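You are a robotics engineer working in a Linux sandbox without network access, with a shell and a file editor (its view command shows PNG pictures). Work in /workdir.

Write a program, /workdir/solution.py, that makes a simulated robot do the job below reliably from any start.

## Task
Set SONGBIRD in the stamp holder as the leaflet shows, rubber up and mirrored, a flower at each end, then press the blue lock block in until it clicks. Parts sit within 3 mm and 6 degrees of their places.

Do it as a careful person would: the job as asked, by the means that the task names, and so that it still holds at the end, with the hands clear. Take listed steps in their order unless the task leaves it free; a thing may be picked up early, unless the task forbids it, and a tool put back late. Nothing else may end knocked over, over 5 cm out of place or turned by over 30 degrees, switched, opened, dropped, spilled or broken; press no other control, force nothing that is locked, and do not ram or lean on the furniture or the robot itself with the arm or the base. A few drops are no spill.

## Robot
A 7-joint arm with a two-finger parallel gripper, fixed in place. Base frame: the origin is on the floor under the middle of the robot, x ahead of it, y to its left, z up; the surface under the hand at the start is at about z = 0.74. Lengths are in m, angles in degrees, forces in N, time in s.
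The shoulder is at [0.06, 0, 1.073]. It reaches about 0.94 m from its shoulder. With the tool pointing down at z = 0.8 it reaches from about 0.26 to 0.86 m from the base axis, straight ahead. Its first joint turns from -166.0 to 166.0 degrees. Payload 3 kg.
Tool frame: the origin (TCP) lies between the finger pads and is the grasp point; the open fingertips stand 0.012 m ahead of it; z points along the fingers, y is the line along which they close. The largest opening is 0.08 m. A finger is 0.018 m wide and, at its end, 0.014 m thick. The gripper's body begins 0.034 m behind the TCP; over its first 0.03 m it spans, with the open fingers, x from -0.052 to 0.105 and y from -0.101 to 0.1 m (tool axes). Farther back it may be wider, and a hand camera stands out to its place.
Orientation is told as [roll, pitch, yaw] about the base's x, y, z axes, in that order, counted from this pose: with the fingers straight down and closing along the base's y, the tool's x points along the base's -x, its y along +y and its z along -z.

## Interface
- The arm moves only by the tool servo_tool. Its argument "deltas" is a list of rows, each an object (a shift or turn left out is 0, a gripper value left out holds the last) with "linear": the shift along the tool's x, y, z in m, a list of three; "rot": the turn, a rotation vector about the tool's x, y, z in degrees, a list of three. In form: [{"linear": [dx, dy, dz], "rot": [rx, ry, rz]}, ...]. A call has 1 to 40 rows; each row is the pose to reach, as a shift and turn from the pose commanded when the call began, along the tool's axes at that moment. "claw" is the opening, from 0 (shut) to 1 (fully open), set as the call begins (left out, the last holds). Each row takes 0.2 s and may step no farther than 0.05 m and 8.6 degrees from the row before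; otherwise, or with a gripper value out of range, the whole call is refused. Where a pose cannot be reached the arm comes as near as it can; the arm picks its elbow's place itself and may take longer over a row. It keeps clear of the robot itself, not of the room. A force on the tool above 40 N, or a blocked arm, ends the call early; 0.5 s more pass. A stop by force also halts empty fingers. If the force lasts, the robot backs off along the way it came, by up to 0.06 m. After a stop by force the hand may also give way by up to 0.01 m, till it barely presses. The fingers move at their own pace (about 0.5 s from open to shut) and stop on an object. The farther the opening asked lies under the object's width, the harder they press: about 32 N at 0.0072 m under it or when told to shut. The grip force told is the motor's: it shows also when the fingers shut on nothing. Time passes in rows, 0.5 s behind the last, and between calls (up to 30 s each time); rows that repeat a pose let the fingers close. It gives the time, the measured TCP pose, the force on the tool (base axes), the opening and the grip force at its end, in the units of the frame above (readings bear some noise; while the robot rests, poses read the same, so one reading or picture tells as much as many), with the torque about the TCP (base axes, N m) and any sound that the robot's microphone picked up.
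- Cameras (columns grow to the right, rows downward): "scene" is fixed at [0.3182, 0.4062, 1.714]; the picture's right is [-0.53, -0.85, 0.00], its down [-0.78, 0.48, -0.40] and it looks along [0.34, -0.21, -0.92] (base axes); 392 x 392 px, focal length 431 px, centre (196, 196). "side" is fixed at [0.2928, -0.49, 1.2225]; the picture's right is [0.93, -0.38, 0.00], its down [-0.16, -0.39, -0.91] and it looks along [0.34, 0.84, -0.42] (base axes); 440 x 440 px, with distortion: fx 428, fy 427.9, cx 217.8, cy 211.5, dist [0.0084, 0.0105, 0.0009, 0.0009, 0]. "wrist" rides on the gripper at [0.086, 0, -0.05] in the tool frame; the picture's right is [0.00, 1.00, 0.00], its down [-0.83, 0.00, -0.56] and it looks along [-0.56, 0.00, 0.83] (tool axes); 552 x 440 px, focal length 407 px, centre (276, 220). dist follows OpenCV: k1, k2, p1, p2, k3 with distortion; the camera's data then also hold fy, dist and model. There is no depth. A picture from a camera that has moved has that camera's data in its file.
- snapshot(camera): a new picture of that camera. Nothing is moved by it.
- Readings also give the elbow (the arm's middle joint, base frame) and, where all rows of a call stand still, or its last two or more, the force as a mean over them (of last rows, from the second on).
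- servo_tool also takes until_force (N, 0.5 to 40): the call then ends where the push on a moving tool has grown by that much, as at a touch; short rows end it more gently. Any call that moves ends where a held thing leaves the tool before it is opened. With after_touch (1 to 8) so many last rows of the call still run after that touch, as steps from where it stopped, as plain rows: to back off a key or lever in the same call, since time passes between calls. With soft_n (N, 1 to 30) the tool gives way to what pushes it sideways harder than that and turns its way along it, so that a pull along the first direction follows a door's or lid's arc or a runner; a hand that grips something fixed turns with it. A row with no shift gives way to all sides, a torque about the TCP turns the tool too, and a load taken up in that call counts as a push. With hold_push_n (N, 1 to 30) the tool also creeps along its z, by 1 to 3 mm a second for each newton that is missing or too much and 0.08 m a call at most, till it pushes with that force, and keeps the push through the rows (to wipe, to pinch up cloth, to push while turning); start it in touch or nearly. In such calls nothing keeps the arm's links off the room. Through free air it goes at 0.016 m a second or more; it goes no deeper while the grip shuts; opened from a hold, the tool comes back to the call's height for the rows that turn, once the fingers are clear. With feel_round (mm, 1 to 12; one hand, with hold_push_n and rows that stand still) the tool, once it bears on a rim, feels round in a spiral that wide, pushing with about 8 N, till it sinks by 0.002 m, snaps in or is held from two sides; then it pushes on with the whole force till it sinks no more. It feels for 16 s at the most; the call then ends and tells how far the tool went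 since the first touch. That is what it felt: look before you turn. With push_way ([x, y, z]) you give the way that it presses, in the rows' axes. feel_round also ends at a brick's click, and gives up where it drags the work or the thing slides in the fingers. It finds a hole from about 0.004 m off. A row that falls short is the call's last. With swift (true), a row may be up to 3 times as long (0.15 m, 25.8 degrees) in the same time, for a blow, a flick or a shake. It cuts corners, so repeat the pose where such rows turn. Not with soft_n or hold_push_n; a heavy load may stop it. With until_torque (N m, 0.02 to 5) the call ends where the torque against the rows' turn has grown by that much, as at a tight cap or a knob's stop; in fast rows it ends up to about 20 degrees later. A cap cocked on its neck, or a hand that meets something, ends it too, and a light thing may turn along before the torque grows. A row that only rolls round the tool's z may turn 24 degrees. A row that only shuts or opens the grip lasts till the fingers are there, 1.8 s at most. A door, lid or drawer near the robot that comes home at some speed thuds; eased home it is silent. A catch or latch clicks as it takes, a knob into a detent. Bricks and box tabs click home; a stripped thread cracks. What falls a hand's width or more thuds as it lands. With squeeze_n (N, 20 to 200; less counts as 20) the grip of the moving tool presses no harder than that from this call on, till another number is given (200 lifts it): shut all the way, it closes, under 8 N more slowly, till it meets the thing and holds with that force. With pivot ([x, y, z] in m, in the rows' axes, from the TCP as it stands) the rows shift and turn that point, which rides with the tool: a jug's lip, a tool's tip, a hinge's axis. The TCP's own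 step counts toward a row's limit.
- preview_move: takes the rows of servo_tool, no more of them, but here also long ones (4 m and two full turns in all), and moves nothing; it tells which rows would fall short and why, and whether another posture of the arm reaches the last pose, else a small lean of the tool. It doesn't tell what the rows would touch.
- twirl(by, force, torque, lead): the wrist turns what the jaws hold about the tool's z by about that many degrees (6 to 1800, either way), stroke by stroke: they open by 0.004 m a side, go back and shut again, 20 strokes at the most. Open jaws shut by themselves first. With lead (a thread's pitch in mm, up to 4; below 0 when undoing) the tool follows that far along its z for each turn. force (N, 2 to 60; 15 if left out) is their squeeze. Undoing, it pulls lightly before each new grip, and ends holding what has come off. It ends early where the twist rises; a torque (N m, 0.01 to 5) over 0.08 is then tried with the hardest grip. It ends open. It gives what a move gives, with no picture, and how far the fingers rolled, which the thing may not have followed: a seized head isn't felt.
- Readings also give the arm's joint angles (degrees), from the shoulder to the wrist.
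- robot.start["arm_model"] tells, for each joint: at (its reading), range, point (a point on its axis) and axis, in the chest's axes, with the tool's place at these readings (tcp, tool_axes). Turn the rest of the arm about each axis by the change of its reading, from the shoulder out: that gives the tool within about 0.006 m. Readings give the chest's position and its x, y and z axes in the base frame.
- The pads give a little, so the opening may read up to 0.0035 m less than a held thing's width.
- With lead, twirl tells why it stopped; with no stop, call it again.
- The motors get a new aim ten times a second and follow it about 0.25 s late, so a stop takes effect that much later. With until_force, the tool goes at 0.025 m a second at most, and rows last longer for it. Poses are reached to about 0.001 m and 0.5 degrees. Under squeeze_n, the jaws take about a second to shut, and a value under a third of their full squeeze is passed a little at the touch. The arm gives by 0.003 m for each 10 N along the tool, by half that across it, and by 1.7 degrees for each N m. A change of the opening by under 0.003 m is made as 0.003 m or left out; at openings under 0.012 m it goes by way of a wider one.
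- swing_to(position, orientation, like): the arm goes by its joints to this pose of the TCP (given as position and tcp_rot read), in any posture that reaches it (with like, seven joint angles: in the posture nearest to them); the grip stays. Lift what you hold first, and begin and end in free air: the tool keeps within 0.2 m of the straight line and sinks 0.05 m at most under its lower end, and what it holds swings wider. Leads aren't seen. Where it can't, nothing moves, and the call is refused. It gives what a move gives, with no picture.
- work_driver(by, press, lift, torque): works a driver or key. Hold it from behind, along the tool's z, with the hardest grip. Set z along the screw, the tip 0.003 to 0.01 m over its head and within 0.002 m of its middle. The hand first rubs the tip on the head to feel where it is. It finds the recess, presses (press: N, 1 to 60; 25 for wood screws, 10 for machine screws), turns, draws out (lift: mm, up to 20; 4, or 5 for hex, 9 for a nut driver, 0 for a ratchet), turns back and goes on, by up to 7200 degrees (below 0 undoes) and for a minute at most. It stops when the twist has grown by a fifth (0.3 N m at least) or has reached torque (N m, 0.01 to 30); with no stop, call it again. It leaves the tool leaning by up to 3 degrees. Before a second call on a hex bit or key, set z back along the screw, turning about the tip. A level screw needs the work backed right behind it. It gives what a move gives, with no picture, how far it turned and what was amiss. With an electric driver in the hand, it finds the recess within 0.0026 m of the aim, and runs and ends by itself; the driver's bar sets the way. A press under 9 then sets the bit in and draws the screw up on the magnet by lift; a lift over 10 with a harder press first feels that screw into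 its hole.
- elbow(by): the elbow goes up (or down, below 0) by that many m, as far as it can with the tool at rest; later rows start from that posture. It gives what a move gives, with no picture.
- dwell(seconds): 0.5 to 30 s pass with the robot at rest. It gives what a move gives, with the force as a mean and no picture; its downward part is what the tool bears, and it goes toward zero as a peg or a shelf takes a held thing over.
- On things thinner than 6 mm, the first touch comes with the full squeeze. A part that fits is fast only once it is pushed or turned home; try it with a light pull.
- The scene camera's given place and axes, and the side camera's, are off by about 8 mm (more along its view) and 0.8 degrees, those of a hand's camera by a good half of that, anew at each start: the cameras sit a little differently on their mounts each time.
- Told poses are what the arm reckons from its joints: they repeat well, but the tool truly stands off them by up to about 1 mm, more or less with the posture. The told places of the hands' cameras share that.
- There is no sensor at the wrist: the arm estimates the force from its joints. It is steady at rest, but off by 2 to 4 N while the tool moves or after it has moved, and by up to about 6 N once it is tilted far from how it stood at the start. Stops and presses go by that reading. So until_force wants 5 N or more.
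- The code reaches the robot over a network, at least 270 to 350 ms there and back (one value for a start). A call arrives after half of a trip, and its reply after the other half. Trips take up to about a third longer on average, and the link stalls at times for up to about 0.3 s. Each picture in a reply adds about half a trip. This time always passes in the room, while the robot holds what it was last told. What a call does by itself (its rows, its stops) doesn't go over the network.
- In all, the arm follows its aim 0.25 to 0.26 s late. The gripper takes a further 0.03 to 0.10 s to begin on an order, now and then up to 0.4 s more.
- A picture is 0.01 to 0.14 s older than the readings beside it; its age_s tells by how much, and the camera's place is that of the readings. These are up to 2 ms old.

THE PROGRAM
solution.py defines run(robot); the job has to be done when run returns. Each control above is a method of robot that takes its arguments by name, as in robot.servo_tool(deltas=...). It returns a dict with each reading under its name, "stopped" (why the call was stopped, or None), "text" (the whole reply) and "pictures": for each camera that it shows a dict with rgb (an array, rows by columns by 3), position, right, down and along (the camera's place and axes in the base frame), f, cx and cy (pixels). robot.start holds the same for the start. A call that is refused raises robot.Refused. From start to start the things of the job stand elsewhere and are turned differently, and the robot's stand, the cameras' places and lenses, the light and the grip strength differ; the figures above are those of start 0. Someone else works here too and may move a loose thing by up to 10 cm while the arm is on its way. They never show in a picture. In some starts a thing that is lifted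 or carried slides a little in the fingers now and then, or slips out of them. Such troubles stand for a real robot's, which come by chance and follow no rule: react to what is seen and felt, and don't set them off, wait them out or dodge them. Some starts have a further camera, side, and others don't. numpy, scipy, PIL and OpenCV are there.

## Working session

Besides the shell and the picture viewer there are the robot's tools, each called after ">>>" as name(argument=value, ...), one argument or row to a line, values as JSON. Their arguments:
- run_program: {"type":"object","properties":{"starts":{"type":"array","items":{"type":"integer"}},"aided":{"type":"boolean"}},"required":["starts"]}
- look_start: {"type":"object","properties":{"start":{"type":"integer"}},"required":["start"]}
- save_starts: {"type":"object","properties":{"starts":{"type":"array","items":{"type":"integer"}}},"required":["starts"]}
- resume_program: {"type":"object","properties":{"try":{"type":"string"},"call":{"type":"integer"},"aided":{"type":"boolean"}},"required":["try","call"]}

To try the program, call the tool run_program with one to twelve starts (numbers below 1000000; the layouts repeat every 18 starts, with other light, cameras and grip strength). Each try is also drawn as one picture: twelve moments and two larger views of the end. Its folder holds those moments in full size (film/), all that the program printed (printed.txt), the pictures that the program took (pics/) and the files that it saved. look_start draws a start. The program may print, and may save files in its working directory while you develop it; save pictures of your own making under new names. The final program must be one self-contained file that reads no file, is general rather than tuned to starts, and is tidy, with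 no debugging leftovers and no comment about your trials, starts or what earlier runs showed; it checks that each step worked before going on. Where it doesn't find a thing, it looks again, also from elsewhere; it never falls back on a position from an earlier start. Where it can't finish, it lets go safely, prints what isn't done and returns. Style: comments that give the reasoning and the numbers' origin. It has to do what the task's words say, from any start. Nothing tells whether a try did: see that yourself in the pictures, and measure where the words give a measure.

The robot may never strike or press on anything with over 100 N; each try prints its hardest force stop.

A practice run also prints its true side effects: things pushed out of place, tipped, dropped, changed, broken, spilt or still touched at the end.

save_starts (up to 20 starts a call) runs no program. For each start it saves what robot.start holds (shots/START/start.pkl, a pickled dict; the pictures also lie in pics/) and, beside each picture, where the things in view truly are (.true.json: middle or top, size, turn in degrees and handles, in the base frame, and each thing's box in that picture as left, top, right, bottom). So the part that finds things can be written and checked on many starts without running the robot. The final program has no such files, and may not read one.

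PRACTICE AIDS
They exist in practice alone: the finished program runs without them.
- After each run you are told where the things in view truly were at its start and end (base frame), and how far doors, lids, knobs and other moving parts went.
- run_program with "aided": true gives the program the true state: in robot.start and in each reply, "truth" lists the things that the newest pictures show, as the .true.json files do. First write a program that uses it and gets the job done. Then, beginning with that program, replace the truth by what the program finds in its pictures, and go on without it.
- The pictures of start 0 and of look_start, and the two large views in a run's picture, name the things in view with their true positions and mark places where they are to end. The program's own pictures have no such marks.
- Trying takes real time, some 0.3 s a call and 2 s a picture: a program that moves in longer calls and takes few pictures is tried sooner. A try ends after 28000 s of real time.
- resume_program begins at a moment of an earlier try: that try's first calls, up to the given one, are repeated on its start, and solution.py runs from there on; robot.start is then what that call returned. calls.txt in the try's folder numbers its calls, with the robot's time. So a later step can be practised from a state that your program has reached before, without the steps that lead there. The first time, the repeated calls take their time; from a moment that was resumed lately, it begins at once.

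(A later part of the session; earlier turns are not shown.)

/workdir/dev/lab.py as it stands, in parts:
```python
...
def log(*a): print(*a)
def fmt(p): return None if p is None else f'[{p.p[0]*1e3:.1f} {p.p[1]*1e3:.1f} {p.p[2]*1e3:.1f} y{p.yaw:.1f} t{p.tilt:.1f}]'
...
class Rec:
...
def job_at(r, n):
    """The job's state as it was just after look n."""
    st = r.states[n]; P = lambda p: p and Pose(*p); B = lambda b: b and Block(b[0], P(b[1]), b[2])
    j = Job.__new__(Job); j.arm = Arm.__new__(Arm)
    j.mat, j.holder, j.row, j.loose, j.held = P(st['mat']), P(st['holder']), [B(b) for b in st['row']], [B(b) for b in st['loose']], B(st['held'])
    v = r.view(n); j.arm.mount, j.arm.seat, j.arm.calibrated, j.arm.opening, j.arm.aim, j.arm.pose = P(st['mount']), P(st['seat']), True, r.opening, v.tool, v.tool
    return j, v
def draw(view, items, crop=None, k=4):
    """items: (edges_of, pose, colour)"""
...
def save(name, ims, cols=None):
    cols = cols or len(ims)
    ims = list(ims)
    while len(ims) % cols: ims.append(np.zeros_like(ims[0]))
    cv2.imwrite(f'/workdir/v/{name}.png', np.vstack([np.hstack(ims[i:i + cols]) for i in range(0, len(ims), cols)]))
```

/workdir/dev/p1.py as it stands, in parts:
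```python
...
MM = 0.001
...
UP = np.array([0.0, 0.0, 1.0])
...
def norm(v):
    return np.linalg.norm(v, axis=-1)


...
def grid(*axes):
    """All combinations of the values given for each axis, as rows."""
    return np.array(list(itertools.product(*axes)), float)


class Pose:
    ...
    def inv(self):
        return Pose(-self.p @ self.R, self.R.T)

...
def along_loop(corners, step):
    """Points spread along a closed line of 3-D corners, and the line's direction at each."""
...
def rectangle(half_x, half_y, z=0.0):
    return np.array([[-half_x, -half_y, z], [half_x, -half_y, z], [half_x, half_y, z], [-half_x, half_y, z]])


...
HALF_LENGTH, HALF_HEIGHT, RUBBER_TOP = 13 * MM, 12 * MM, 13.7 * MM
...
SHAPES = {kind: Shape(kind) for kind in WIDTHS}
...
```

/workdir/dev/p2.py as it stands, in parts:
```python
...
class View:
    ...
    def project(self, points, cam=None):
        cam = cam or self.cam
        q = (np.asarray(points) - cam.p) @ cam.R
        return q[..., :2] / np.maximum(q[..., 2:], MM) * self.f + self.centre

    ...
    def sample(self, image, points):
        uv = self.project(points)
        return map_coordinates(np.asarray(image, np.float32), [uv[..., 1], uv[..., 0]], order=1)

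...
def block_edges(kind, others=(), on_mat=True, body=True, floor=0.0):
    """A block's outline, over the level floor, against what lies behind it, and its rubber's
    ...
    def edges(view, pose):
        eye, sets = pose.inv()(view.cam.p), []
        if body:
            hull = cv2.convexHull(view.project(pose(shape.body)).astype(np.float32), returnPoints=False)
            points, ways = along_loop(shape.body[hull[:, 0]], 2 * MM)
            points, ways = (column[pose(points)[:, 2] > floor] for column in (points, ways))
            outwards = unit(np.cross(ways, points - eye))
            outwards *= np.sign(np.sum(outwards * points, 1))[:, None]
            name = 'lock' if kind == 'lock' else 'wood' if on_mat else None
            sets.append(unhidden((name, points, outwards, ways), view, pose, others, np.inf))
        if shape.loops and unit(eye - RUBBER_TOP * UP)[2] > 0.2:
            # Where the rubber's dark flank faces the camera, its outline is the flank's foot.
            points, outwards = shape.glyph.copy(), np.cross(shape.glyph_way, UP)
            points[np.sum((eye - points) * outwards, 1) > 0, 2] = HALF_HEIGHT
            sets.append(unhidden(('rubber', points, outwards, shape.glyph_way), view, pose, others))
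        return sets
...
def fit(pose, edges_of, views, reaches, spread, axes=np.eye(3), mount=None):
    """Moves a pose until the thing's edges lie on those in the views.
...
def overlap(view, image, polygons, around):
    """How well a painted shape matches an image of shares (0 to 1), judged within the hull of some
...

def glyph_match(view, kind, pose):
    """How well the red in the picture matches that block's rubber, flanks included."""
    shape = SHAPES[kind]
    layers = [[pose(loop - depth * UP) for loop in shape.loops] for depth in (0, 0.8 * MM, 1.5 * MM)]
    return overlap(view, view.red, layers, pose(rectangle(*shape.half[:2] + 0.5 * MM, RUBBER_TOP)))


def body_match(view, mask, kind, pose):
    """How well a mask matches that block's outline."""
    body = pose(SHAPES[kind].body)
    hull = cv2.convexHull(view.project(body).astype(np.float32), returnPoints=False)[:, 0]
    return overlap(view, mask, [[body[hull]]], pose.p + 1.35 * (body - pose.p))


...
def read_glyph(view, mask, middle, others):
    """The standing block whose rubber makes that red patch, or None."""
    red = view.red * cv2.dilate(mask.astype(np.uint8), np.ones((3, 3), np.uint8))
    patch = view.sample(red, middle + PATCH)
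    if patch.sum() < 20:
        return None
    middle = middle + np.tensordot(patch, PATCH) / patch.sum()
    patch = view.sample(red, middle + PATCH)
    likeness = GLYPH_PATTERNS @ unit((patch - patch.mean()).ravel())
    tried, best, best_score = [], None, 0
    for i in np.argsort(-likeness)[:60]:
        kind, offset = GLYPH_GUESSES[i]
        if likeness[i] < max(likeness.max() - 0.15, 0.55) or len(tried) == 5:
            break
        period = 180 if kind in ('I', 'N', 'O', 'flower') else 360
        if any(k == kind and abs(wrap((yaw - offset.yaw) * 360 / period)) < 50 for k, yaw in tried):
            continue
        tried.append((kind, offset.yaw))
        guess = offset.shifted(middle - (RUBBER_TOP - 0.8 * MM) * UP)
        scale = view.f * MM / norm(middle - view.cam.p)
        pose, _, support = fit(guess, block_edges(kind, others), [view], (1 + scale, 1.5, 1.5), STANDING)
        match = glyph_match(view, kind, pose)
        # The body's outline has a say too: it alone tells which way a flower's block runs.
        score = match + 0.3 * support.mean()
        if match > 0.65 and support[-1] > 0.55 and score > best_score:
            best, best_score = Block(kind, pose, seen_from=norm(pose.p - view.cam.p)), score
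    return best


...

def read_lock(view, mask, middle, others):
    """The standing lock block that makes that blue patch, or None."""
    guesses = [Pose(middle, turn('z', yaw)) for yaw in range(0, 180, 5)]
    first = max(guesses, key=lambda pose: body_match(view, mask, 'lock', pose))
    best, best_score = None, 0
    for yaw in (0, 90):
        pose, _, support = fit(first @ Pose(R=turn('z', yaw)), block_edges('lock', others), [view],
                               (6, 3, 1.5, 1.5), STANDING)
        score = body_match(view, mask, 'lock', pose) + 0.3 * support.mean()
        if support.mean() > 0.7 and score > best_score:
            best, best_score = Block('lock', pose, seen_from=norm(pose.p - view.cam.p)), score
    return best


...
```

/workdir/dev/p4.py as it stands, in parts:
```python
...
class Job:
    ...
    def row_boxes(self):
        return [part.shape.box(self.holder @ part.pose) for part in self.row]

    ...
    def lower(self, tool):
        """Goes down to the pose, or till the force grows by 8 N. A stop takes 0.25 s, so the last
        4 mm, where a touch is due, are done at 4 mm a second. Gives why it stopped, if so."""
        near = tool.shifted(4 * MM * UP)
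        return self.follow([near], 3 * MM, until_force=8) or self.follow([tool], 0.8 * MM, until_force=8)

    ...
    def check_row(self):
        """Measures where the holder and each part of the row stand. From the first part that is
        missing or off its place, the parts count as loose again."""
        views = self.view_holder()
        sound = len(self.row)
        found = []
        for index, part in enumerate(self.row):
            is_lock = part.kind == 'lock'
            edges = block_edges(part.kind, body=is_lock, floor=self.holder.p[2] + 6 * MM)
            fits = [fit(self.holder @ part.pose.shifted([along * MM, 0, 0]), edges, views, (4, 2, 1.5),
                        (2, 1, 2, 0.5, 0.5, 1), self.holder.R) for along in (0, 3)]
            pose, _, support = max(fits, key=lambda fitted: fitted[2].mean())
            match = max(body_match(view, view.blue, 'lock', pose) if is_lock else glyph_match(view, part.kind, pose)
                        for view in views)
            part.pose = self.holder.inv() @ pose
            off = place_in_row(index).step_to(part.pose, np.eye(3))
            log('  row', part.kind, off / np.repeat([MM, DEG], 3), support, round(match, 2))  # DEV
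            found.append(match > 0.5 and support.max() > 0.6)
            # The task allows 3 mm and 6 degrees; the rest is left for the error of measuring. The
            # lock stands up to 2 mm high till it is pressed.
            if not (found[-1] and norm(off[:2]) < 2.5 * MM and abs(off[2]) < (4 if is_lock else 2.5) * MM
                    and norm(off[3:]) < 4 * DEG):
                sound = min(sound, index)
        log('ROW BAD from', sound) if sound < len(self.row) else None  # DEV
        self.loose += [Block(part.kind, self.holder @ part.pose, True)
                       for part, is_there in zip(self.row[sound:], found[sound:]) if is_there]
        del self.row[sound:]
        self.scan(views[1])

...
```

```bash
cd /workdir/runs; for r in 014_start0 014_start5; do echo == $r; grep -E "^(firm|shift|TROUBLE|ROW BAD|cpu)" $r/log.txt | uniq | cut -c1-150 | head -6;  awk '/pick lock/{f=1} f' $r/log.txt | grep -E "^(offset|   push)|heard" | cut -c1-250; tail -14 $r/log.txt | grep row; done; echo; awk '/===== D/{f=1} f' 014_start4/log.txt | grep -vE "^   move.*\]  err" | cut -c1-210 | head -70
```

```text
== 014_start0
firmness -30.617918168737184 [ 17.17 -30.62]
shift holder [534.9 271.5 776.2 y-125.7 t2.0] [559.9 271.3 777.0 y-105.7 t0.0]
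firmness 21.595671814124113
firmness 21.407389909804035 [43.69 21.41]
firmness 21.54176927513071 [43.83 21.54]
firmness 21.594289602862666 [43.89 21.59]
offset [-0.26 -0.97 35.43]
offset [ 0.13  0.2  29.5 ]
offset [ 0.34 -0.35  2.6 ]
   push 15  [540.2 196.4 805.2 y-106.1 t179.9] F [-2.56, 0.58, 13.98]  
   push 22  [540.1 195.9 804.4 y-106.1 t180.0] F [-7.81, -1.19, 21.39]  {'heard': 'snap'}
  row flower [-0.02 -0.24  0.52 -0.02 -0.03  0.07] [1. 1.] 0.77
  row D [-0.13  0.03  0.44 -0.7  -0.    0.43] [1. 1.] 0.7
  row R [-0.21  0.36  0.27  0.18 -0.03  0.42] [1. 1.] 0.69
  row I [-0.19 -0.31  0.69  0.04  0.07  0.43] [1. 1.] 0.62
  row B [ 0.02 -0.02  0.45 -0.16  0.03  0.01] [1. 1.] 0.7
  row G [ 0.24  0.02  0.59  0.06  0.03 -0.25] [1. 1.] 0.65
  row N [ 0.2   0.34  0.06 -0.01 -0.2   0.1 ] [0.99 0.97] 0.67
  row O [-0.04  0.28  0.51 -0.06 -0.12 -0.06] [1. 1.] 0.67
  row S [-0.13 -0.23  0.24 -0.02 -0.09  0.16] [1. 1.] 0.67
  row flower [-0.29  0.06  0.38  0.    0.02 -0.02] [1. 1.] 0.73
  row lock [ 0.02  0.    0.02 -0.   -0.03  0.11] [0.81 0.88] 0.7
== 014_start5
firmness 29.786550246595795 [50.07 29.79]
firmness 29.779337259617538 [50.09 29.78]
firmness 29.92089201888723 [50.26 29.92]
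firmness 30.007120234141286 [50.31 30.01]
firmness 29.747642575055437 [50.11 29.75]
firmness 29.856174263240693 [50.21 29.86]
offset [ 1.91  0.23 34.94]
offset [-0.19  0.01 29.36]
offset [0.48 0.22 4.97]
   push 15  [493.5 347.9 803.7 y-59.2 t179.9] F [-2.33, -2.56, 14.35]  {'heard': 'snap'}
  row flower [ 0.2  -0.35  0.55  0.07  0.02 -0.04] [1. 1.] 0.81
  row D [-0.08 -0.12  0.53 -0.03  0.27  0.1 ] [1.   0.96] 0.77
  row R [-0.26  0.14  0.75  0.13  0.47  0.07] [1. 1.] 0.74
  row I [-0.35  0.28  0.45 -0.02  0.28  0.02] [1. 1.] 0.66
  row B [-0.55 -0.28  0.67  0.01  0.15  0.13] [1. 1.] 0.75
  row G [-0.48  0.22  0.6   0.02  0.04  0.23] [1. 1.] 0.7
  row N [-0.03  0.21  0.91 -0.01 -0.46  0.16] [0.99 0.99] 0.71
  row O [-0.36 -0.07  0.63  0.02 -0.23  0.04] [1. 1.] 0.72
  row S [-0.13 -0.07  0.73 -0.01 -0.09  0.21] [1. 1.] 0.7
  row flower [-0.36  0.19  0.53 -0.02  0.03  0.09] [1. 1.] 0.79
  row lock [-0.32  0.02  0.11 -0.02 -0.02 -0.07] [0.88 0.91] 0.67

===== D
firmness 20.068919304869343 [ -20.07 -101.25]
   move [552.9 525.4 831.3 y-22.1 t180.0] {'claw': 0.42500000000000004} err [-0.11  0.31 -0.37  0.25  0.11  0.04] t 207.2 F [-0.9, 0.1, 0.5] w 0.0331 J [  33   49   18   83  -18   50 -102]  
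   look #100
scan D(1.0,-0.6,0.1,-1) N(0.7,-0.4,0.1,-0)
pick D [554.1 524.9 774.1 y-21.8 t180.0] opening 0.034
   move [554.1 524.9 798.8 y-21.8 t180.0] {'claw': 0.42500000000000004} err [ 0.34  0.05 -0.35 -0.2  -0.24  0.11] t 209.2 F [-0.2, 0.6, -0.6] w 0.0331 J [  33   52   17   82  -19   48 -102]  
   move [554.1 524.9 774.1 y-21.8 t180.0] {'until_force': 8} err [-0.16  0.95  0.36 -0.2  -0.24  0.11] t 211.2 F [0.3, 0.6, 0.5] w 0.0331 J [  34   55   17   81  -19   47 -101]  
   move [554.0 525.2 774.3 y-21.8 t179.9] {'claw': 0.0} err [-0.12  0.67  0.55  0.29  0.1   0.08] t 212.7 F [-0.5, 0.8, 0.6] w 0.0252 J [  33   55   17   81  -19   46 -102]  
   look #105
held [-0.25 -0.04  0.07 -0.02 -0.06  0.08] [0.79 0.89] [-0.9 -0.0 13.7 y0.2 t179.8]
   look #107
   searched [0.62 0.7 ] [0.62 0.89]
held [-0.02  0.01 -0.04 -0.09 -0.54  0.03] [0.62 0.89] [-0.9 -0.0 13.7 y0.2 t179.4]
holder [-0.08  0.28  0.33  0.   -0.   -0.02] [1.] [451.8 313.6 773.5 y-124.3 t3.4]
offset [127.61   0.47  45.25]
   look #109
   searched [0.46 0.79] [0.71]
held [-4.71  0.41 13.19 -0.08 21.19  0.09] [0.71] [-5.6 0.4 26.9 y0.3 t159.3]
holder [-0.   -0.25 -0.3  -0.    0.01 -0.02] [1.] [451.6 313.7 773.2 y-124.3 t3.4]
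offset [-1.19  0.65 17.43]
TROUBLE D has slid in the fingers
   look #111
   searched [0.63 0.  ] [0.74]
held [-1.17  0.29 -0.8   0.07 12.25  0.04] [0.74] [-6.8 0.7 26.1 y0.4 t147.1]
   look #113
   look #115
holder [ 0.28  0.06 -0.36 -0.08 -0.1   0.08] [1. 1.] [451.5 313.5 772.9 y-124.3 t3.3]
  row flower [ 0.99 -0.14  0.15  0.02 -0.02  0.03] [1. 1.] 0.72
scan 
put down D [419.4 424.4 761.0 y-120.0 t0.0]
   look #117
   searched [0.64] [0.72]
held [-0.33 -0.23  0.09  0.01  0.02 -0.02] [0.64] [-7.1 0.4 26.2 y0.4 t147.0]
scan 
   move [409.7 406.7 783.1 y-119.4 t147.0] {'until_force': 8} err [ 0.12  0.22  0.23  0.04 -0.2   0.14] t 238.2 F [0.9, 2.8, 0.8] w 0.0252 J [ 20  38  30 142  14 -29 -36]  
   move [409.7 406.7 779.1 y-119.4 t147.0] {'until_force': 8} err [ 0.42  0.02  0.53  0.04 -0.2   0.14] t 240.4 F [0.8, 2.0, -0.3] w 0.0252 J [ 20  39  30 142  14 -29 -36]  
   move [409.8 406.7 779.2 y-119.4 t147.0] {'claw': 0.4155420217800083} err [ 0.29  0.02  0.47  0.03 -0.14  0.1 ] t 241.7 F [0.9, 1.9, -0.3] w 0.0331 J [ 20  39  30 142  14 -29 -36]  
===== D
firmness 20.225628961166002 [ -20.23 -101.4 ]
   move [418.8 423.4 830.7 y-120.0 t180.0] {'claw': 0.42500000000000004} err [-0.01  0.11 -0.64 -0.07  0.27 -0.1 ] t 245.5 F [0.0, 0.5, -0.9] w 0.0331 J [ 63  25 -12 126  10  31 -17]  
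   look #124
gone D [419.4 424.4 761.0 y-120.0 t0.0]
scan 
TROUBLE D is not where it was
   look #127
   look #129
holder [-0.16  0.02  0.19  0.06  0.16 -0.03] [1. 1.] [451.6 313.6 773.1 y-124.3 t3.5]
  row flower [ 0.94 -0.17  0.16  0.02 -0.03  0.11] [1. 1.] 0.78
scan 
===== D
firmness 20.078887543064553 [ -20.08 -101.25]
   look #131
   look #133
   look #135
   look #137
scan lock(-0.0,0.0,1.0,179)
scan R(-0.2,0.5,0.1,-1)
scan 
scan 
missing ['D', 'I']
   look #139
scan 
missing ['D', 'I']
   look #141
scan N(0.7,-0.4,0.1,-0) A(0.1,0.1,0.1,0)
missing ['D', 'I']
   look #143
scan 
missing ['D', 'I']
```

View /workdir/runs/014_start4/film.png

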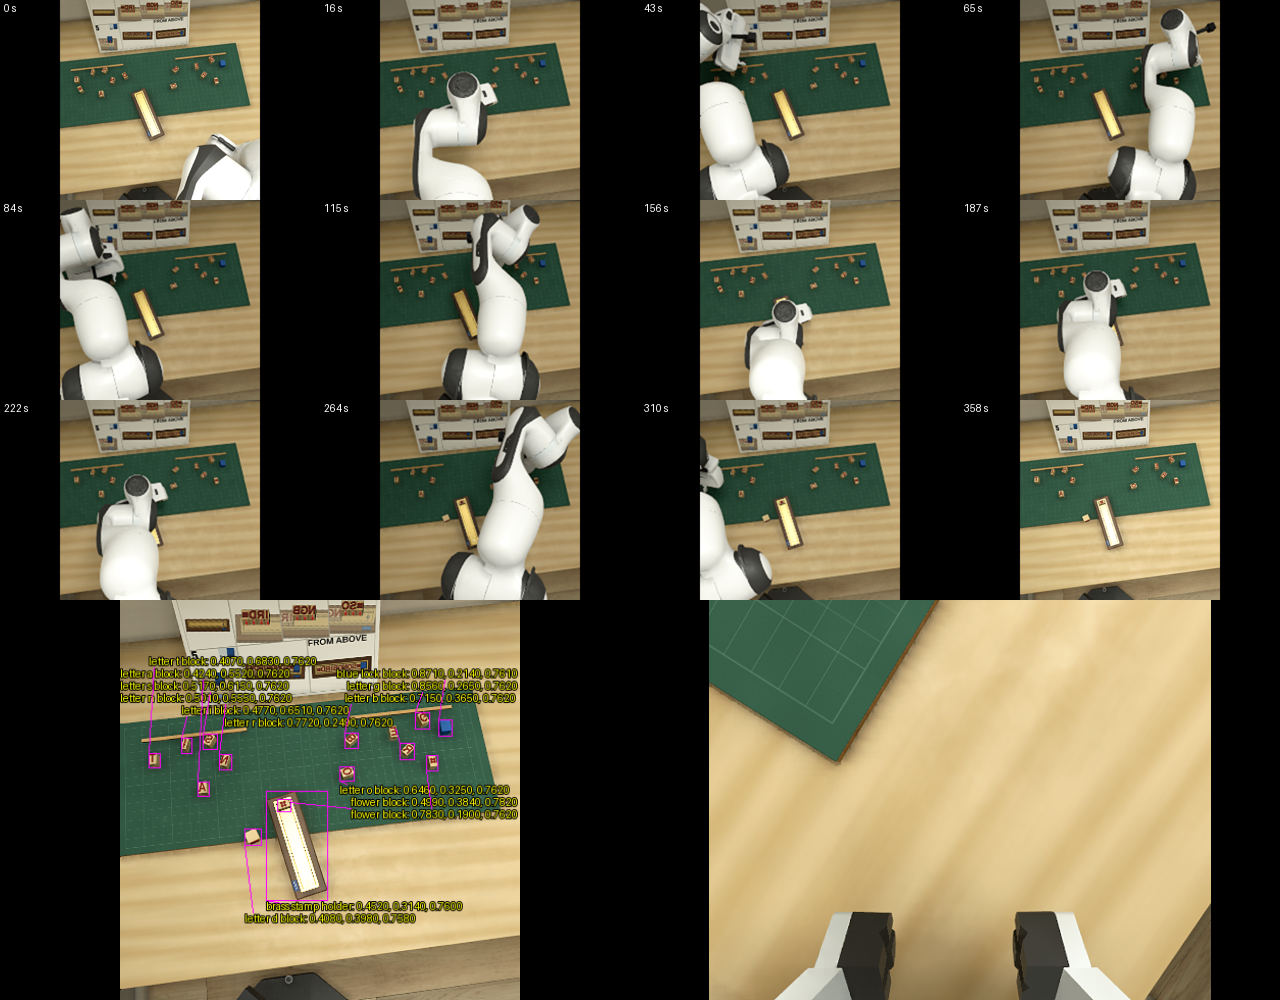

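```bash
cd /workdir/dev; cat > t8.py <<'EOF'
from lab import *
r = Rec(14, 4); ims = []
j0, _ = job_at(r, 107); held = j0.held.pose
for n in (105, 107, 109, 111):
    j, v = job_at(r, n)
    e = block_edges('D', j.row_boxes(), on_mat=False)
    ims.append(draw(v, [(e, v.tool @ held, (0, 255, 0))], (150, 200, 400, 440), 3))
save('a', ims, 2)
EOF
python3 t8.py
```

```text
(no output)
```

View /workdir/v/a.png

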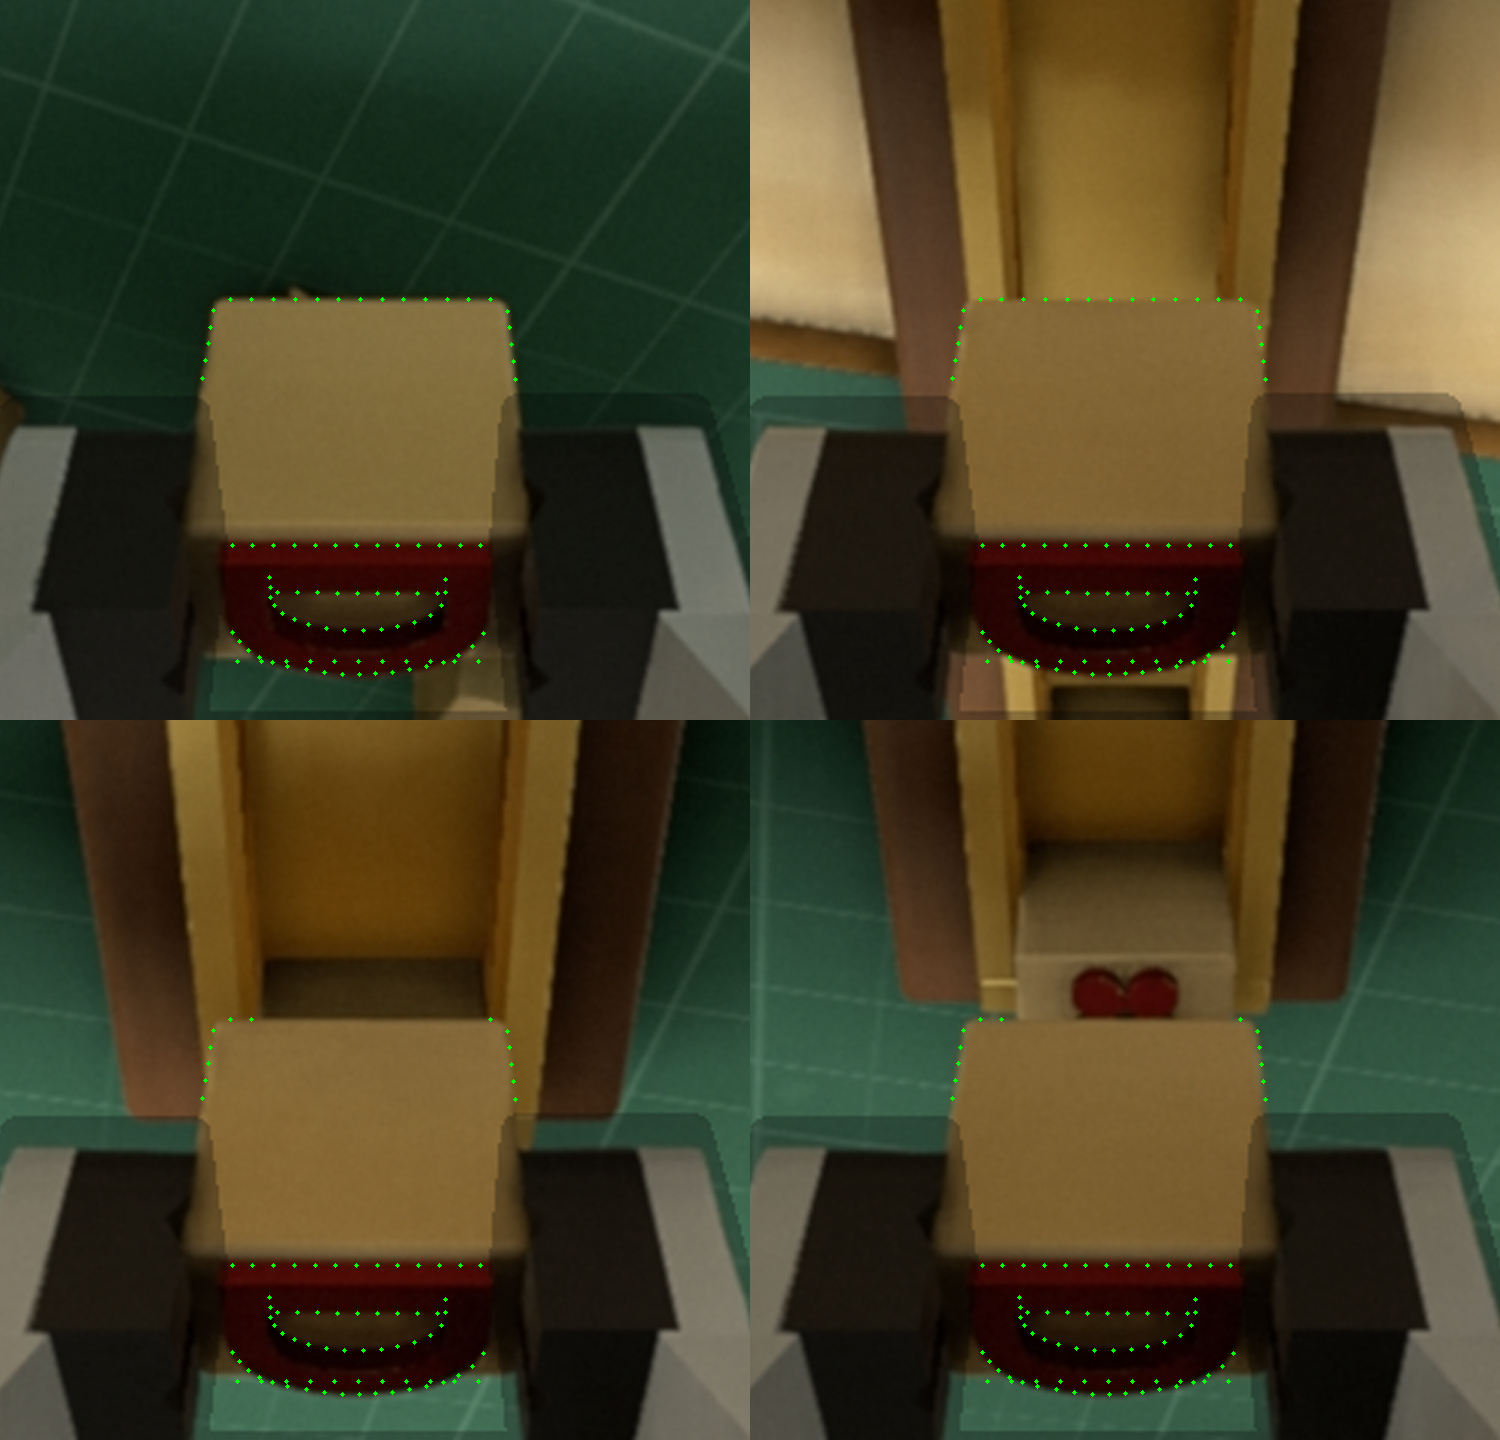

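```bash
cd /workdir/dev; python3 - <<'EOF'
s = open('p2.py').read()
s = s.replace('''            points, ways = (column[pose(points)[:, 2] > floor] for column in (points, ways))
''', '''            # Seen from low down, the rubber hides part of the far edge.
            keep = (pose(points)[:, 2] > floor) & (view.sample(view.red, pose(points)) < 0.5)
            points, ways = points[keep], ways[keep]
''')
a = s.index('def glyph_match'); b = s.index('PATCH = ')
s = s[:a] + '''def hull_of(view, points):
    """Those of the points that make their outline in the picture, in order."""
    return cv2.convexHull(view.project(points).astype(np.float32), returnPoints=False)[:, 0]


def colour_match(view, kind, pose, around=None):
    """How well the picture's blue matches the lock's outline, or its red that block's rubber,
    flanks included. It is judged close around that, or else within the given points."""
    shape = SHAPES[kind]
    if kind == 'lock':
        body = pose(shape.body)
        image, polygons, close = view.blue, [[body[hull_of(view, body)]]], pose(1.35 * shape.body)
    else:
        polygons = [[pose(loop - depth * UP) for loop in shape.loops] for depth in (0, 0.8 * MM, 1.5 * MM)]
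        image, close = view.red, pose(rectangle(*shape.half[:2] + 0.5 * MM, RUBBER_TOP))
    return overlap(view, image, polygons, close if around is None else around)


''' + s[b:]
s = s.replace('''            hull = cv2.convexHull(view.project(pose(shape.body)).astype(np.float32), returnPoints=False)
            points, ways = along_loop(shape.body[hull[:, 0]], 2 * MM)
''', '''            points, ways = along_loop(shape.body[hull_of(view, pose(shape.body))], 2 * MM)
''')
s = s.replace("match = glyph_match(view, kind, pose)", "match = colour_match(view, kind, pose)")
s = s.replace("body_match(view, mask, 'lock', pose)", "colour_match(view, 'lock', pose)")
s = s.replace("def read_lock(view, mask, middle, others):", "def read_lock(view, _, middle, others):")
open('p2.py', 'w').write(s)
s = open('p4.py').read()
s = s.replace('''max(body_match(view, view.blue, 'lock', pose) if is_lock else glyph_match(view, part.kind, pose)
                        for view in views)''', '''max(colour_match(view, part.kind, pose) for view in views)''')
open('p4.py', 'w').write(s)
EOF
cat > t9.py <<'EOF'
from lab import *
for run, st in ((14, 0), (14, 4), (14, 5), (7, 17)):
    r = Rec(run, st); out = []
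    looks = [(int(r.log[i - k].split('#')[1])) for i, l in enumerate(r.log) if l.startswith('held') for k in (1, 2) if 'look #' in r.log[i - k] and (k == 1 or 'searched' in r.log[i - 1])]
    for n in looks:
        j, v = job_at(r, n); tool, last = v.tool, j.held.pose
        e = block_edges(j.held.kind, j.row_boxes(), on_mat=False, floor=j.holder.p[2] + MM if norm((tool.p - j.holder.p)[:2]) < .1 else 0)
        pose, _, sup = fit(tool @ last, e, [v], (5, 2.5, 1.5), (1, 0.5, 1, 0.2, 0.15, 0.5), tool.R)
        around = tool(grid((-20, 20), (-12, 12), (-12, 14)) * MM)
        out.append(f"{n}{j.held.kind[:2]}:{colour_match(v, j.held.kind, pose, around)*100:.0f}/{'/'.join(str(int(s*100)) for s in sup)}")
    print(run, st, *out)
EOF
python3 t9.py
```

```text
14 0 47fl:97/100/70 49fl:96/100/60 51fl:97/76/70 55fl:97/70 69D:51/62 71D:19/100 83D:92/100/60 85D:93/91/85 87D:93/92/87 91D:94/84 105R:83/100/61 107R:94/91/73 109R:94/92/76 113R:94/71 129I:94/100/100 131I:92/100/100 143I:93/100/100 145I:93/100/100 147I:93/83/100 151I:93/100 165B:94/100/68 167B:93/100/63 179B:91/100/73 181B:91/91/68 183B:93/92/75 187B:94/75 201G:92/86/74 203G:92/91/76 205G:93/92/80 209G:94/100/87 223N:94/100/55 225N:93/91/63 227N:95/91/62 231N:94/56 247O:92/100/73 249O:91/91/76 251O:92/92/78 255O:95/100/94 269S:90/100/47 271S:68/94 283S:92/100/76 285S:92/85/76 287S:93/83/86 291S:94/86 305fl:87/94 307fl:93/100 319fl:95/100/60 321fl:97/80/75 323fl:97/81/70 327fl:97/80 341lo:100/100 343lo:99/100 345lo:99/100 349lo:87/100
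14 4 83fl:93/96/84 85fl:91/65/87 87fl:90/73/87 91fl:92/45/87 105D:93/100/89 107D:91/77/70 109D:91/70/80 111D:6/63/0 117D:7/69
14 5 31fl:93/80/81 33fl:93/80/87 35fl:96/80/87 39fl:96/100/87 53D:93/100/96 55D:90/100/91 67D:89/95/87 69D:92/76/82 71D:93/64/89 75D:71/92 89R:93/100/79 91R:92/73/81 93R:93/75/87 97R:66/91 113I:95/100/100 115I:92/96/100 117I:73/87/90 121I:45/100 135B:94/95/82 137B:91/96/66 149B:89/100/79 151B:92/86/84 153B:75/75/86 157B:70/91 171G:92/95/93 173G:90/91/83 185G:90/96/86 187G:75/84/94 189G:68/73/86 193G:61/94 207N:94/100/74 209N:72/85/74 211N:70/70/64 215N:64/33 229O:89/96/92 231O:64/81/82 233O:64/75/92 237O:52/50/94 251S:83/88/86 253S:65/53/92 255S:65/66/92 259S:64/94 273fl:95/96/84 275fl:64/58/75 277fl:62/75/84 281fl:63/84 295lo:89/100 297lo:87/94 309lo:98/100 311lo:88/78 313lo:88/83 317lo:86/77
7 17 38fl:92/100/60 40fl:96/96/80 42fl:96/96/80 45fl:97/100/80 59D:92/100/90 61D:93/60/95 63D:94/96/84 66D:41/84 80R:91/100/70 82R:92/96/90 84R:92/92/90 87R:24/90 103I:0/100/100 105I:0/100/100 107I:0/80/100 110I:0/100 124B:94/88/80 126B:96/100/80 137B:89/100/53
```

```bash
cd /workdir/dev; cat > t8.py <<'EOF'
from lab import *
ims = []
for run, st, n in ((14, 0, 69), (14, 0, 71), (14, 0, 269), (14, 0, 223), (7, 17, 103), (7, 17, 137), (14, 5, 215), (14, 5, 237), (14, 0, 349)):
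    r = Rec(run, st); j, v = job_at(r, n); tool, last = v.tool, j.held.pose
    e = block_edges(j.held.kind, j.row_boxes(), on_mat=False, floor=j.holder.p[2] + MM if norm((tool.p - j.holder.p)[:2]) < .1 else 0)
    pose, _, sup = fit(tool @ last, e, [v], (5, 2.5, 1.5), (1, 0.5, 1, 0.2, 0.15, 0.5), tool.R)
    ims.append(draw(v, [(e, pose, (0, 255, 0))], (160, 240, 390, 440), 2)); print(n, fmt(last), fmt(tool.inv() @ pose))
save('a', ims, 3)
EOF
python3 t8.py
```

```text
69 [3.4 0.0 11.2 y0.0 t160.1] [3.5 -0.4 11.8 y-0.0 t160.1]
71 [2.1 -0.4 12.9 y0.1 t149.1] [2.5 -0.4 12.9 y0.2 t149.1]
269 [2.4 0.0 10.4 y-90.1 t170.2] [2.4 -0.3 9.7 y-90.2 t170.2]
223 [-1.4 0.0 13.5 y0.1 t179.8] [-1.3 -0.4 12.9 y0.3 t179.8]
103 [-4.3 0.0 12.7 y-0.1 t179.8] [-5.0 -0.0 12.8 y-0.2 t179.8]
137 [-0.9 0.0 12.5 y0.1 t180.0] [-0.6 -0.1 12.3 y-0.1 t179.9]
215 [-2.7 -0.0 12.3 y0.1 t174.5] [-3.7 0.1 12.9 y0.2 t174.6]
237 [1.1 -0.2 13.8 y-0.1 t180.0] [1.7 -0.2 13.3 y-0.1 t179.9]
349 [0.8 -0.6 11.9 y-0.0 t179.9] [1.0 -0.5 11.9 y0.0 t179.9]
```

View /workdir/v/a.png

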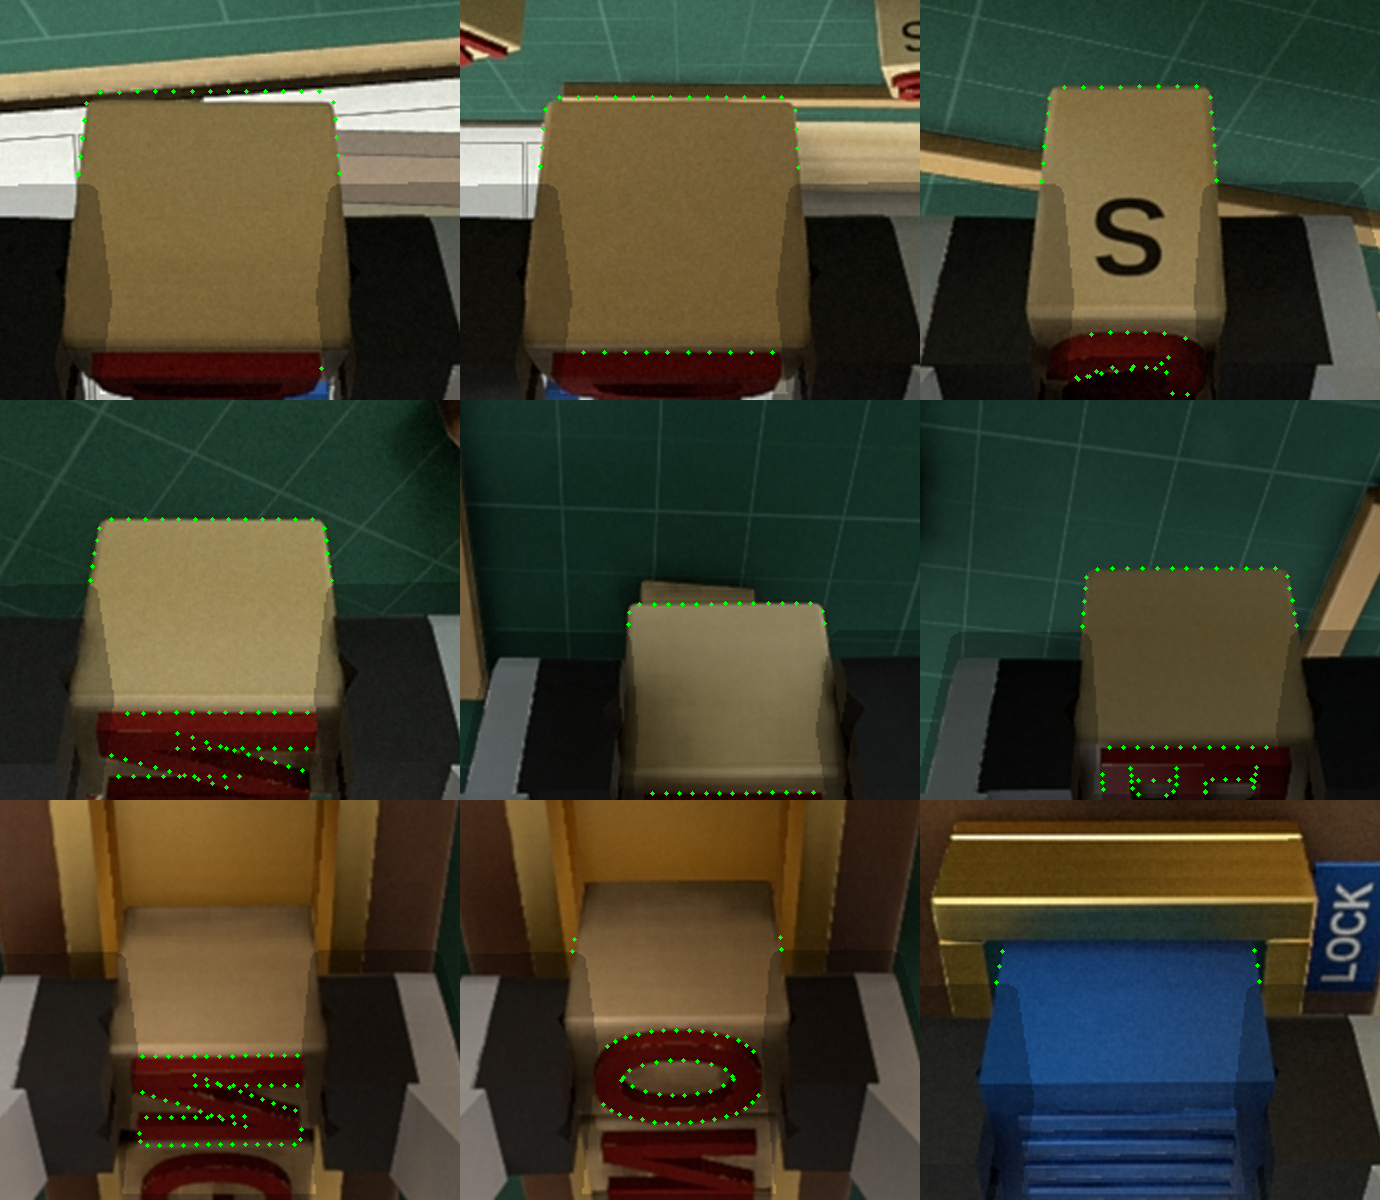

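```bash
cd /workdir/dev; cat >> lab.py <<'EOF'
def held_looks(r):
    return [(int(r.log[i - k].split('#')[1])) for i, l in enumerate(r.log) if l.startswith('held') for k in (1, 2) if 'look #' in r.log[i - k] and (k == 1 or 'searched' in r.log[i - 1])]
def truth_of(r, n, kind, near):
    T = [t for t in r.calls[n - 1][2].get('truth', []) if 'block' in t['name'] and kind.lower() in t['name'].split()]
    return min(T, key=lambda t: norm(np.array(t['centre']) - near), default=None)
EOF
cat > t9.py <<'EOF'
from lab import *
for run, st in ((14, 0), (14, 5), (7, 17), (6, 17), (5, 17), (5, 9)):
    r = Rec(run, st); out = []
    for n in held_looks(r):
        v = r.view(n); T = [t for t in r.calls[n - 1][2].get('truth', []) if 'block' in t['name']]
        if not T: continue
        t = min(T, key=lambda t: norm(np.array(t['centre']) - v.tool.p)); q = v.tool.inv()(t['centre']) / MM
        out.append(f"{n}{t['name'].split()[1][:1]}:{q[0]:.0f},{q[2]:.0f},{t.get('tilt')}/{180 - v.tool.tilt:.0f}")
    print(run, st, *out)
EOF
python3 t9.py
```

```text
14 0 47b:-2,13,0/0 49b:-1,13,0/0 51b:-1,13,0/0 55b:-2,12,0/0 69d:3,10,0/20 71d:3,9,11/31 83d:-0,12,0/0 85d:-1,12,0/0 87d:-0,12,0/0 91d:-1,12,0/0 105r:-2,12,0/0 107r:-0,12,0/0 109r:0,11,0/0 113r:0,12,0/0 129i:2,8,0/10 131i:2,8,0/10 143i:-6,12,0/0 145i:-4,12,0/0 147i:-5,11,0/0 151i:-4,12,0/0 165b:1,8,0/0 167b:1,8,0/0 179b:0,12,0/0 181b:0,12,0/0 183b:0,12,0/0 187b:0,12,0/0 201g:-0,12,0/0 203g:-0,12,0/0 205g:0,13,0/1 209g:-0,12,0/0 223n:-1,13,0/0 225n:-1,12,1/0 227n:-0,12,0/0 231n:-1,12,0/0 247o:0,12,0/0 249o:0,12,0/1 251o:-0,12,0/0 255o:0,12,0/0 269s:3,10,0/10 271s:2,9,10/19 283s:-0,12,0/0 285s:0,12,0/0 287s:0,11,0/0 291s:-0,12,0/0 305b:4,9,0/20 307b:4,9,0/20 319b:-1,11,0/0 321b:-1,11,1/1 323b:-1,12,1/1 327b:-1,12,1/1 341l:1,12,0/0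 343l:0,12,0/0 345l:1,13,0/0 349l:1,13,1/0
14 5 31b:-1,11,0/0 33b:-1,11,0/1 35b:-2,12,0/0 39b:-1,11,0/1 53d:-0,7,0/0 55d:-0,7,0/0 67d:-1,11,0/0 69d:-2,11,0/0 71d:-1,11,2/1 75d:-1,11,2/1 89r:-1,11,0/0 91r:-1,11,0/0 93r:-1,10,1/1 97r:-1,11,2/2 113i:-4,12,0/0 115i:-4,11,0/1 117i:-4,11,0/0 121i:-4,11,0/0 135b:0,8,0/0 137b:0,9,0/0 149b:-2,11,0/1 151b:-2,11,0/0 153b:-2,11,0/0 157b:-2,11,1/1 171g:0,7,0/0 173g:-0,8,0/0 185g:-0,10,1/0 187g:-0,10,0/0 189g:-0,11,1/1 193g:-0,11,0/1 207n:-2,12,0/0 209n:-2,11,0/0 211n:-2,11,0/0 215n:-2,11,6/6 229o:1,12,0/0 231o:1,13,0/0 233o:0,13,0/0 237o:1,13,0/0 251s:-2,11,0/0 253s:-1,11,0/0 255s:-1,11,2/2 259s:-1,11,2/2 273b:-2,11,0/0 275b:-2,12,0/0 277b:-2,12,1/1 281b:-2,12,3/3 295l:4,9,0/20 297l:4,9,0/20 309l:1,12,0/0 311l:1,16,1/0 313l:1,16,1/0 317l:1,17,1/0
7 17 38b:3,12,0/0 40b:3,12,1/1 42b:3,12,1/1 45b:3,12,1/1 59d:1,11,0/0 61d:1,13,1/1 63d:1,13,1/1 66d:1,13,1/1 80r:0,12,0/0 82r:1,12,0/0 84r:1,12,1/0 87r:1,12,1/0 103i:-5,12,0/0 105i:-4,12,0/1 107i:-4,12,0/1 110i:-4,12,0/1 124b:-0,8,0/0 126b:0,8,0/0 137b:-0,12,0/0
6 17 38b:1,13,0/0 40b:2,13,1/1 42b:2,14,2/1 45b:1,14,2/2 58b:1,13,0/0 60b:1,13,1/1 62b:1,13,2/2 66b:1,13,2/2 77d:-0,14,0/0 79d:-0,14,1/1 81d:-0,14,1/1 84d:0,14,2/1 97d:-0,13,0/0 99d:0,13,0/0 101d:0,13,1/1 104d:-0,14,1/1 117d:-0,13,0/0 119d:0,12,0/0 121d:-1,13,0/0 124d:-0,13,1/1 137d:-0,14,0/0 139d:-0,14,0/0 141d:-0,13,1/1 144d:0,14,1/1 157d:0,13,0/0 159d:0,13,0/0 161d:1,16,0/0 166d:1,16,1/1 179d:0,13,0/0 181d:0,13,0/0 183d:0,14,1/1 187d:-0,13,1/0 198r:-0,13,0/0 200r:-0,13,0/0 202r:-1,14,1/1 205r:-1,13,1/1 218r:-1,13,0/0 220r:-0,14,1/1 222r:-1,14,0/1 225r:-0,14,1/1 238r:-0,14,0/0 240r:-1,14,1/1 242r:-1,13,1/1 245r:-1,14,1/1 258r:-1,14,0/0 260r:-1,14,0/0 262r:-1,13,0/0 265r:-1,14,1/1 278r:1,13,0/0 280r:-0,13,0/0 282r:0,13,1/1 285r:0,14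,1/1 298r:-1,14,0/0 300r:0,13,0/0 302r:-0,13,1/0 305r:-1,14,1/1 318r:0,13,0/0 320r:-0,13,0/0 322r:-0,14,1/1 325r:-0,13,1/1 338r:-1,14,0/0 340r:-1,14,0/1 342r:-1,13,0/1 345r:-0,13,1/1 358r:0,14,0/0 360r:-0,14,0/0 362r:1,13,1/0 365r:0,13,1/1 378r:-1,13,0/0 380r:-0,15,0/0 382r:-0,15,1/0 385r:0,15,1/1 398r:0,14,0/0 400r:0,13,0/0 402r:1,14,0/0 406r:1,14,0/0 419i:-6,14,0/0 421i:-6,14,2/2 423i:-6,13,2/2 428i:-5,13,1/2 441i:-4,13,0/0 443i:-5,13,1/1 445i:-4,13,1/1 449i:-5,13,1/1 460b:-1,9,0/0 462b:-1,9,0/1 473b:-2,14,0/0 475b:-2,14,1/1 477b:-2,13,1/1 481b:-2,14,1/1 492g:-1,9,0/0 494g:-0,9,1/1 505g:-2,13,0/0 507g:-2,13,1/1 509g:-2,13,1/1 512g:-2,13,1/1 525g:-2,13,0/0 527g:-2,13,1/1 529g:-2,12,1/1 533g:-2,13,1/1 544n:2,14,0/0 546n:1,13,1/1 548n:1,14,1/0 551n:1,13,1/1 564n:1,13,0/0 566n:0,13,0/0 568n:0,13,0/0 571n:0,14,1/1Traceback (most recent call last):
  File "/workdir/dev/t9.py", line 3, in <module>
    r = Rec(run, st); out = []
  File "/workdir/dev/lab.py", line 15, in __init__
    s.start, s.calls = pickle.load(open(s.dir + '/calls.pkl', 'rb'))
                                   ~~~~^^^^^^^^^^^^^^^^^^^^^^^^^^^^
FileNotFoundError: [Errno 2] No such file or directory: '/workdir/runs/005_start17/calls.pkl'
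```

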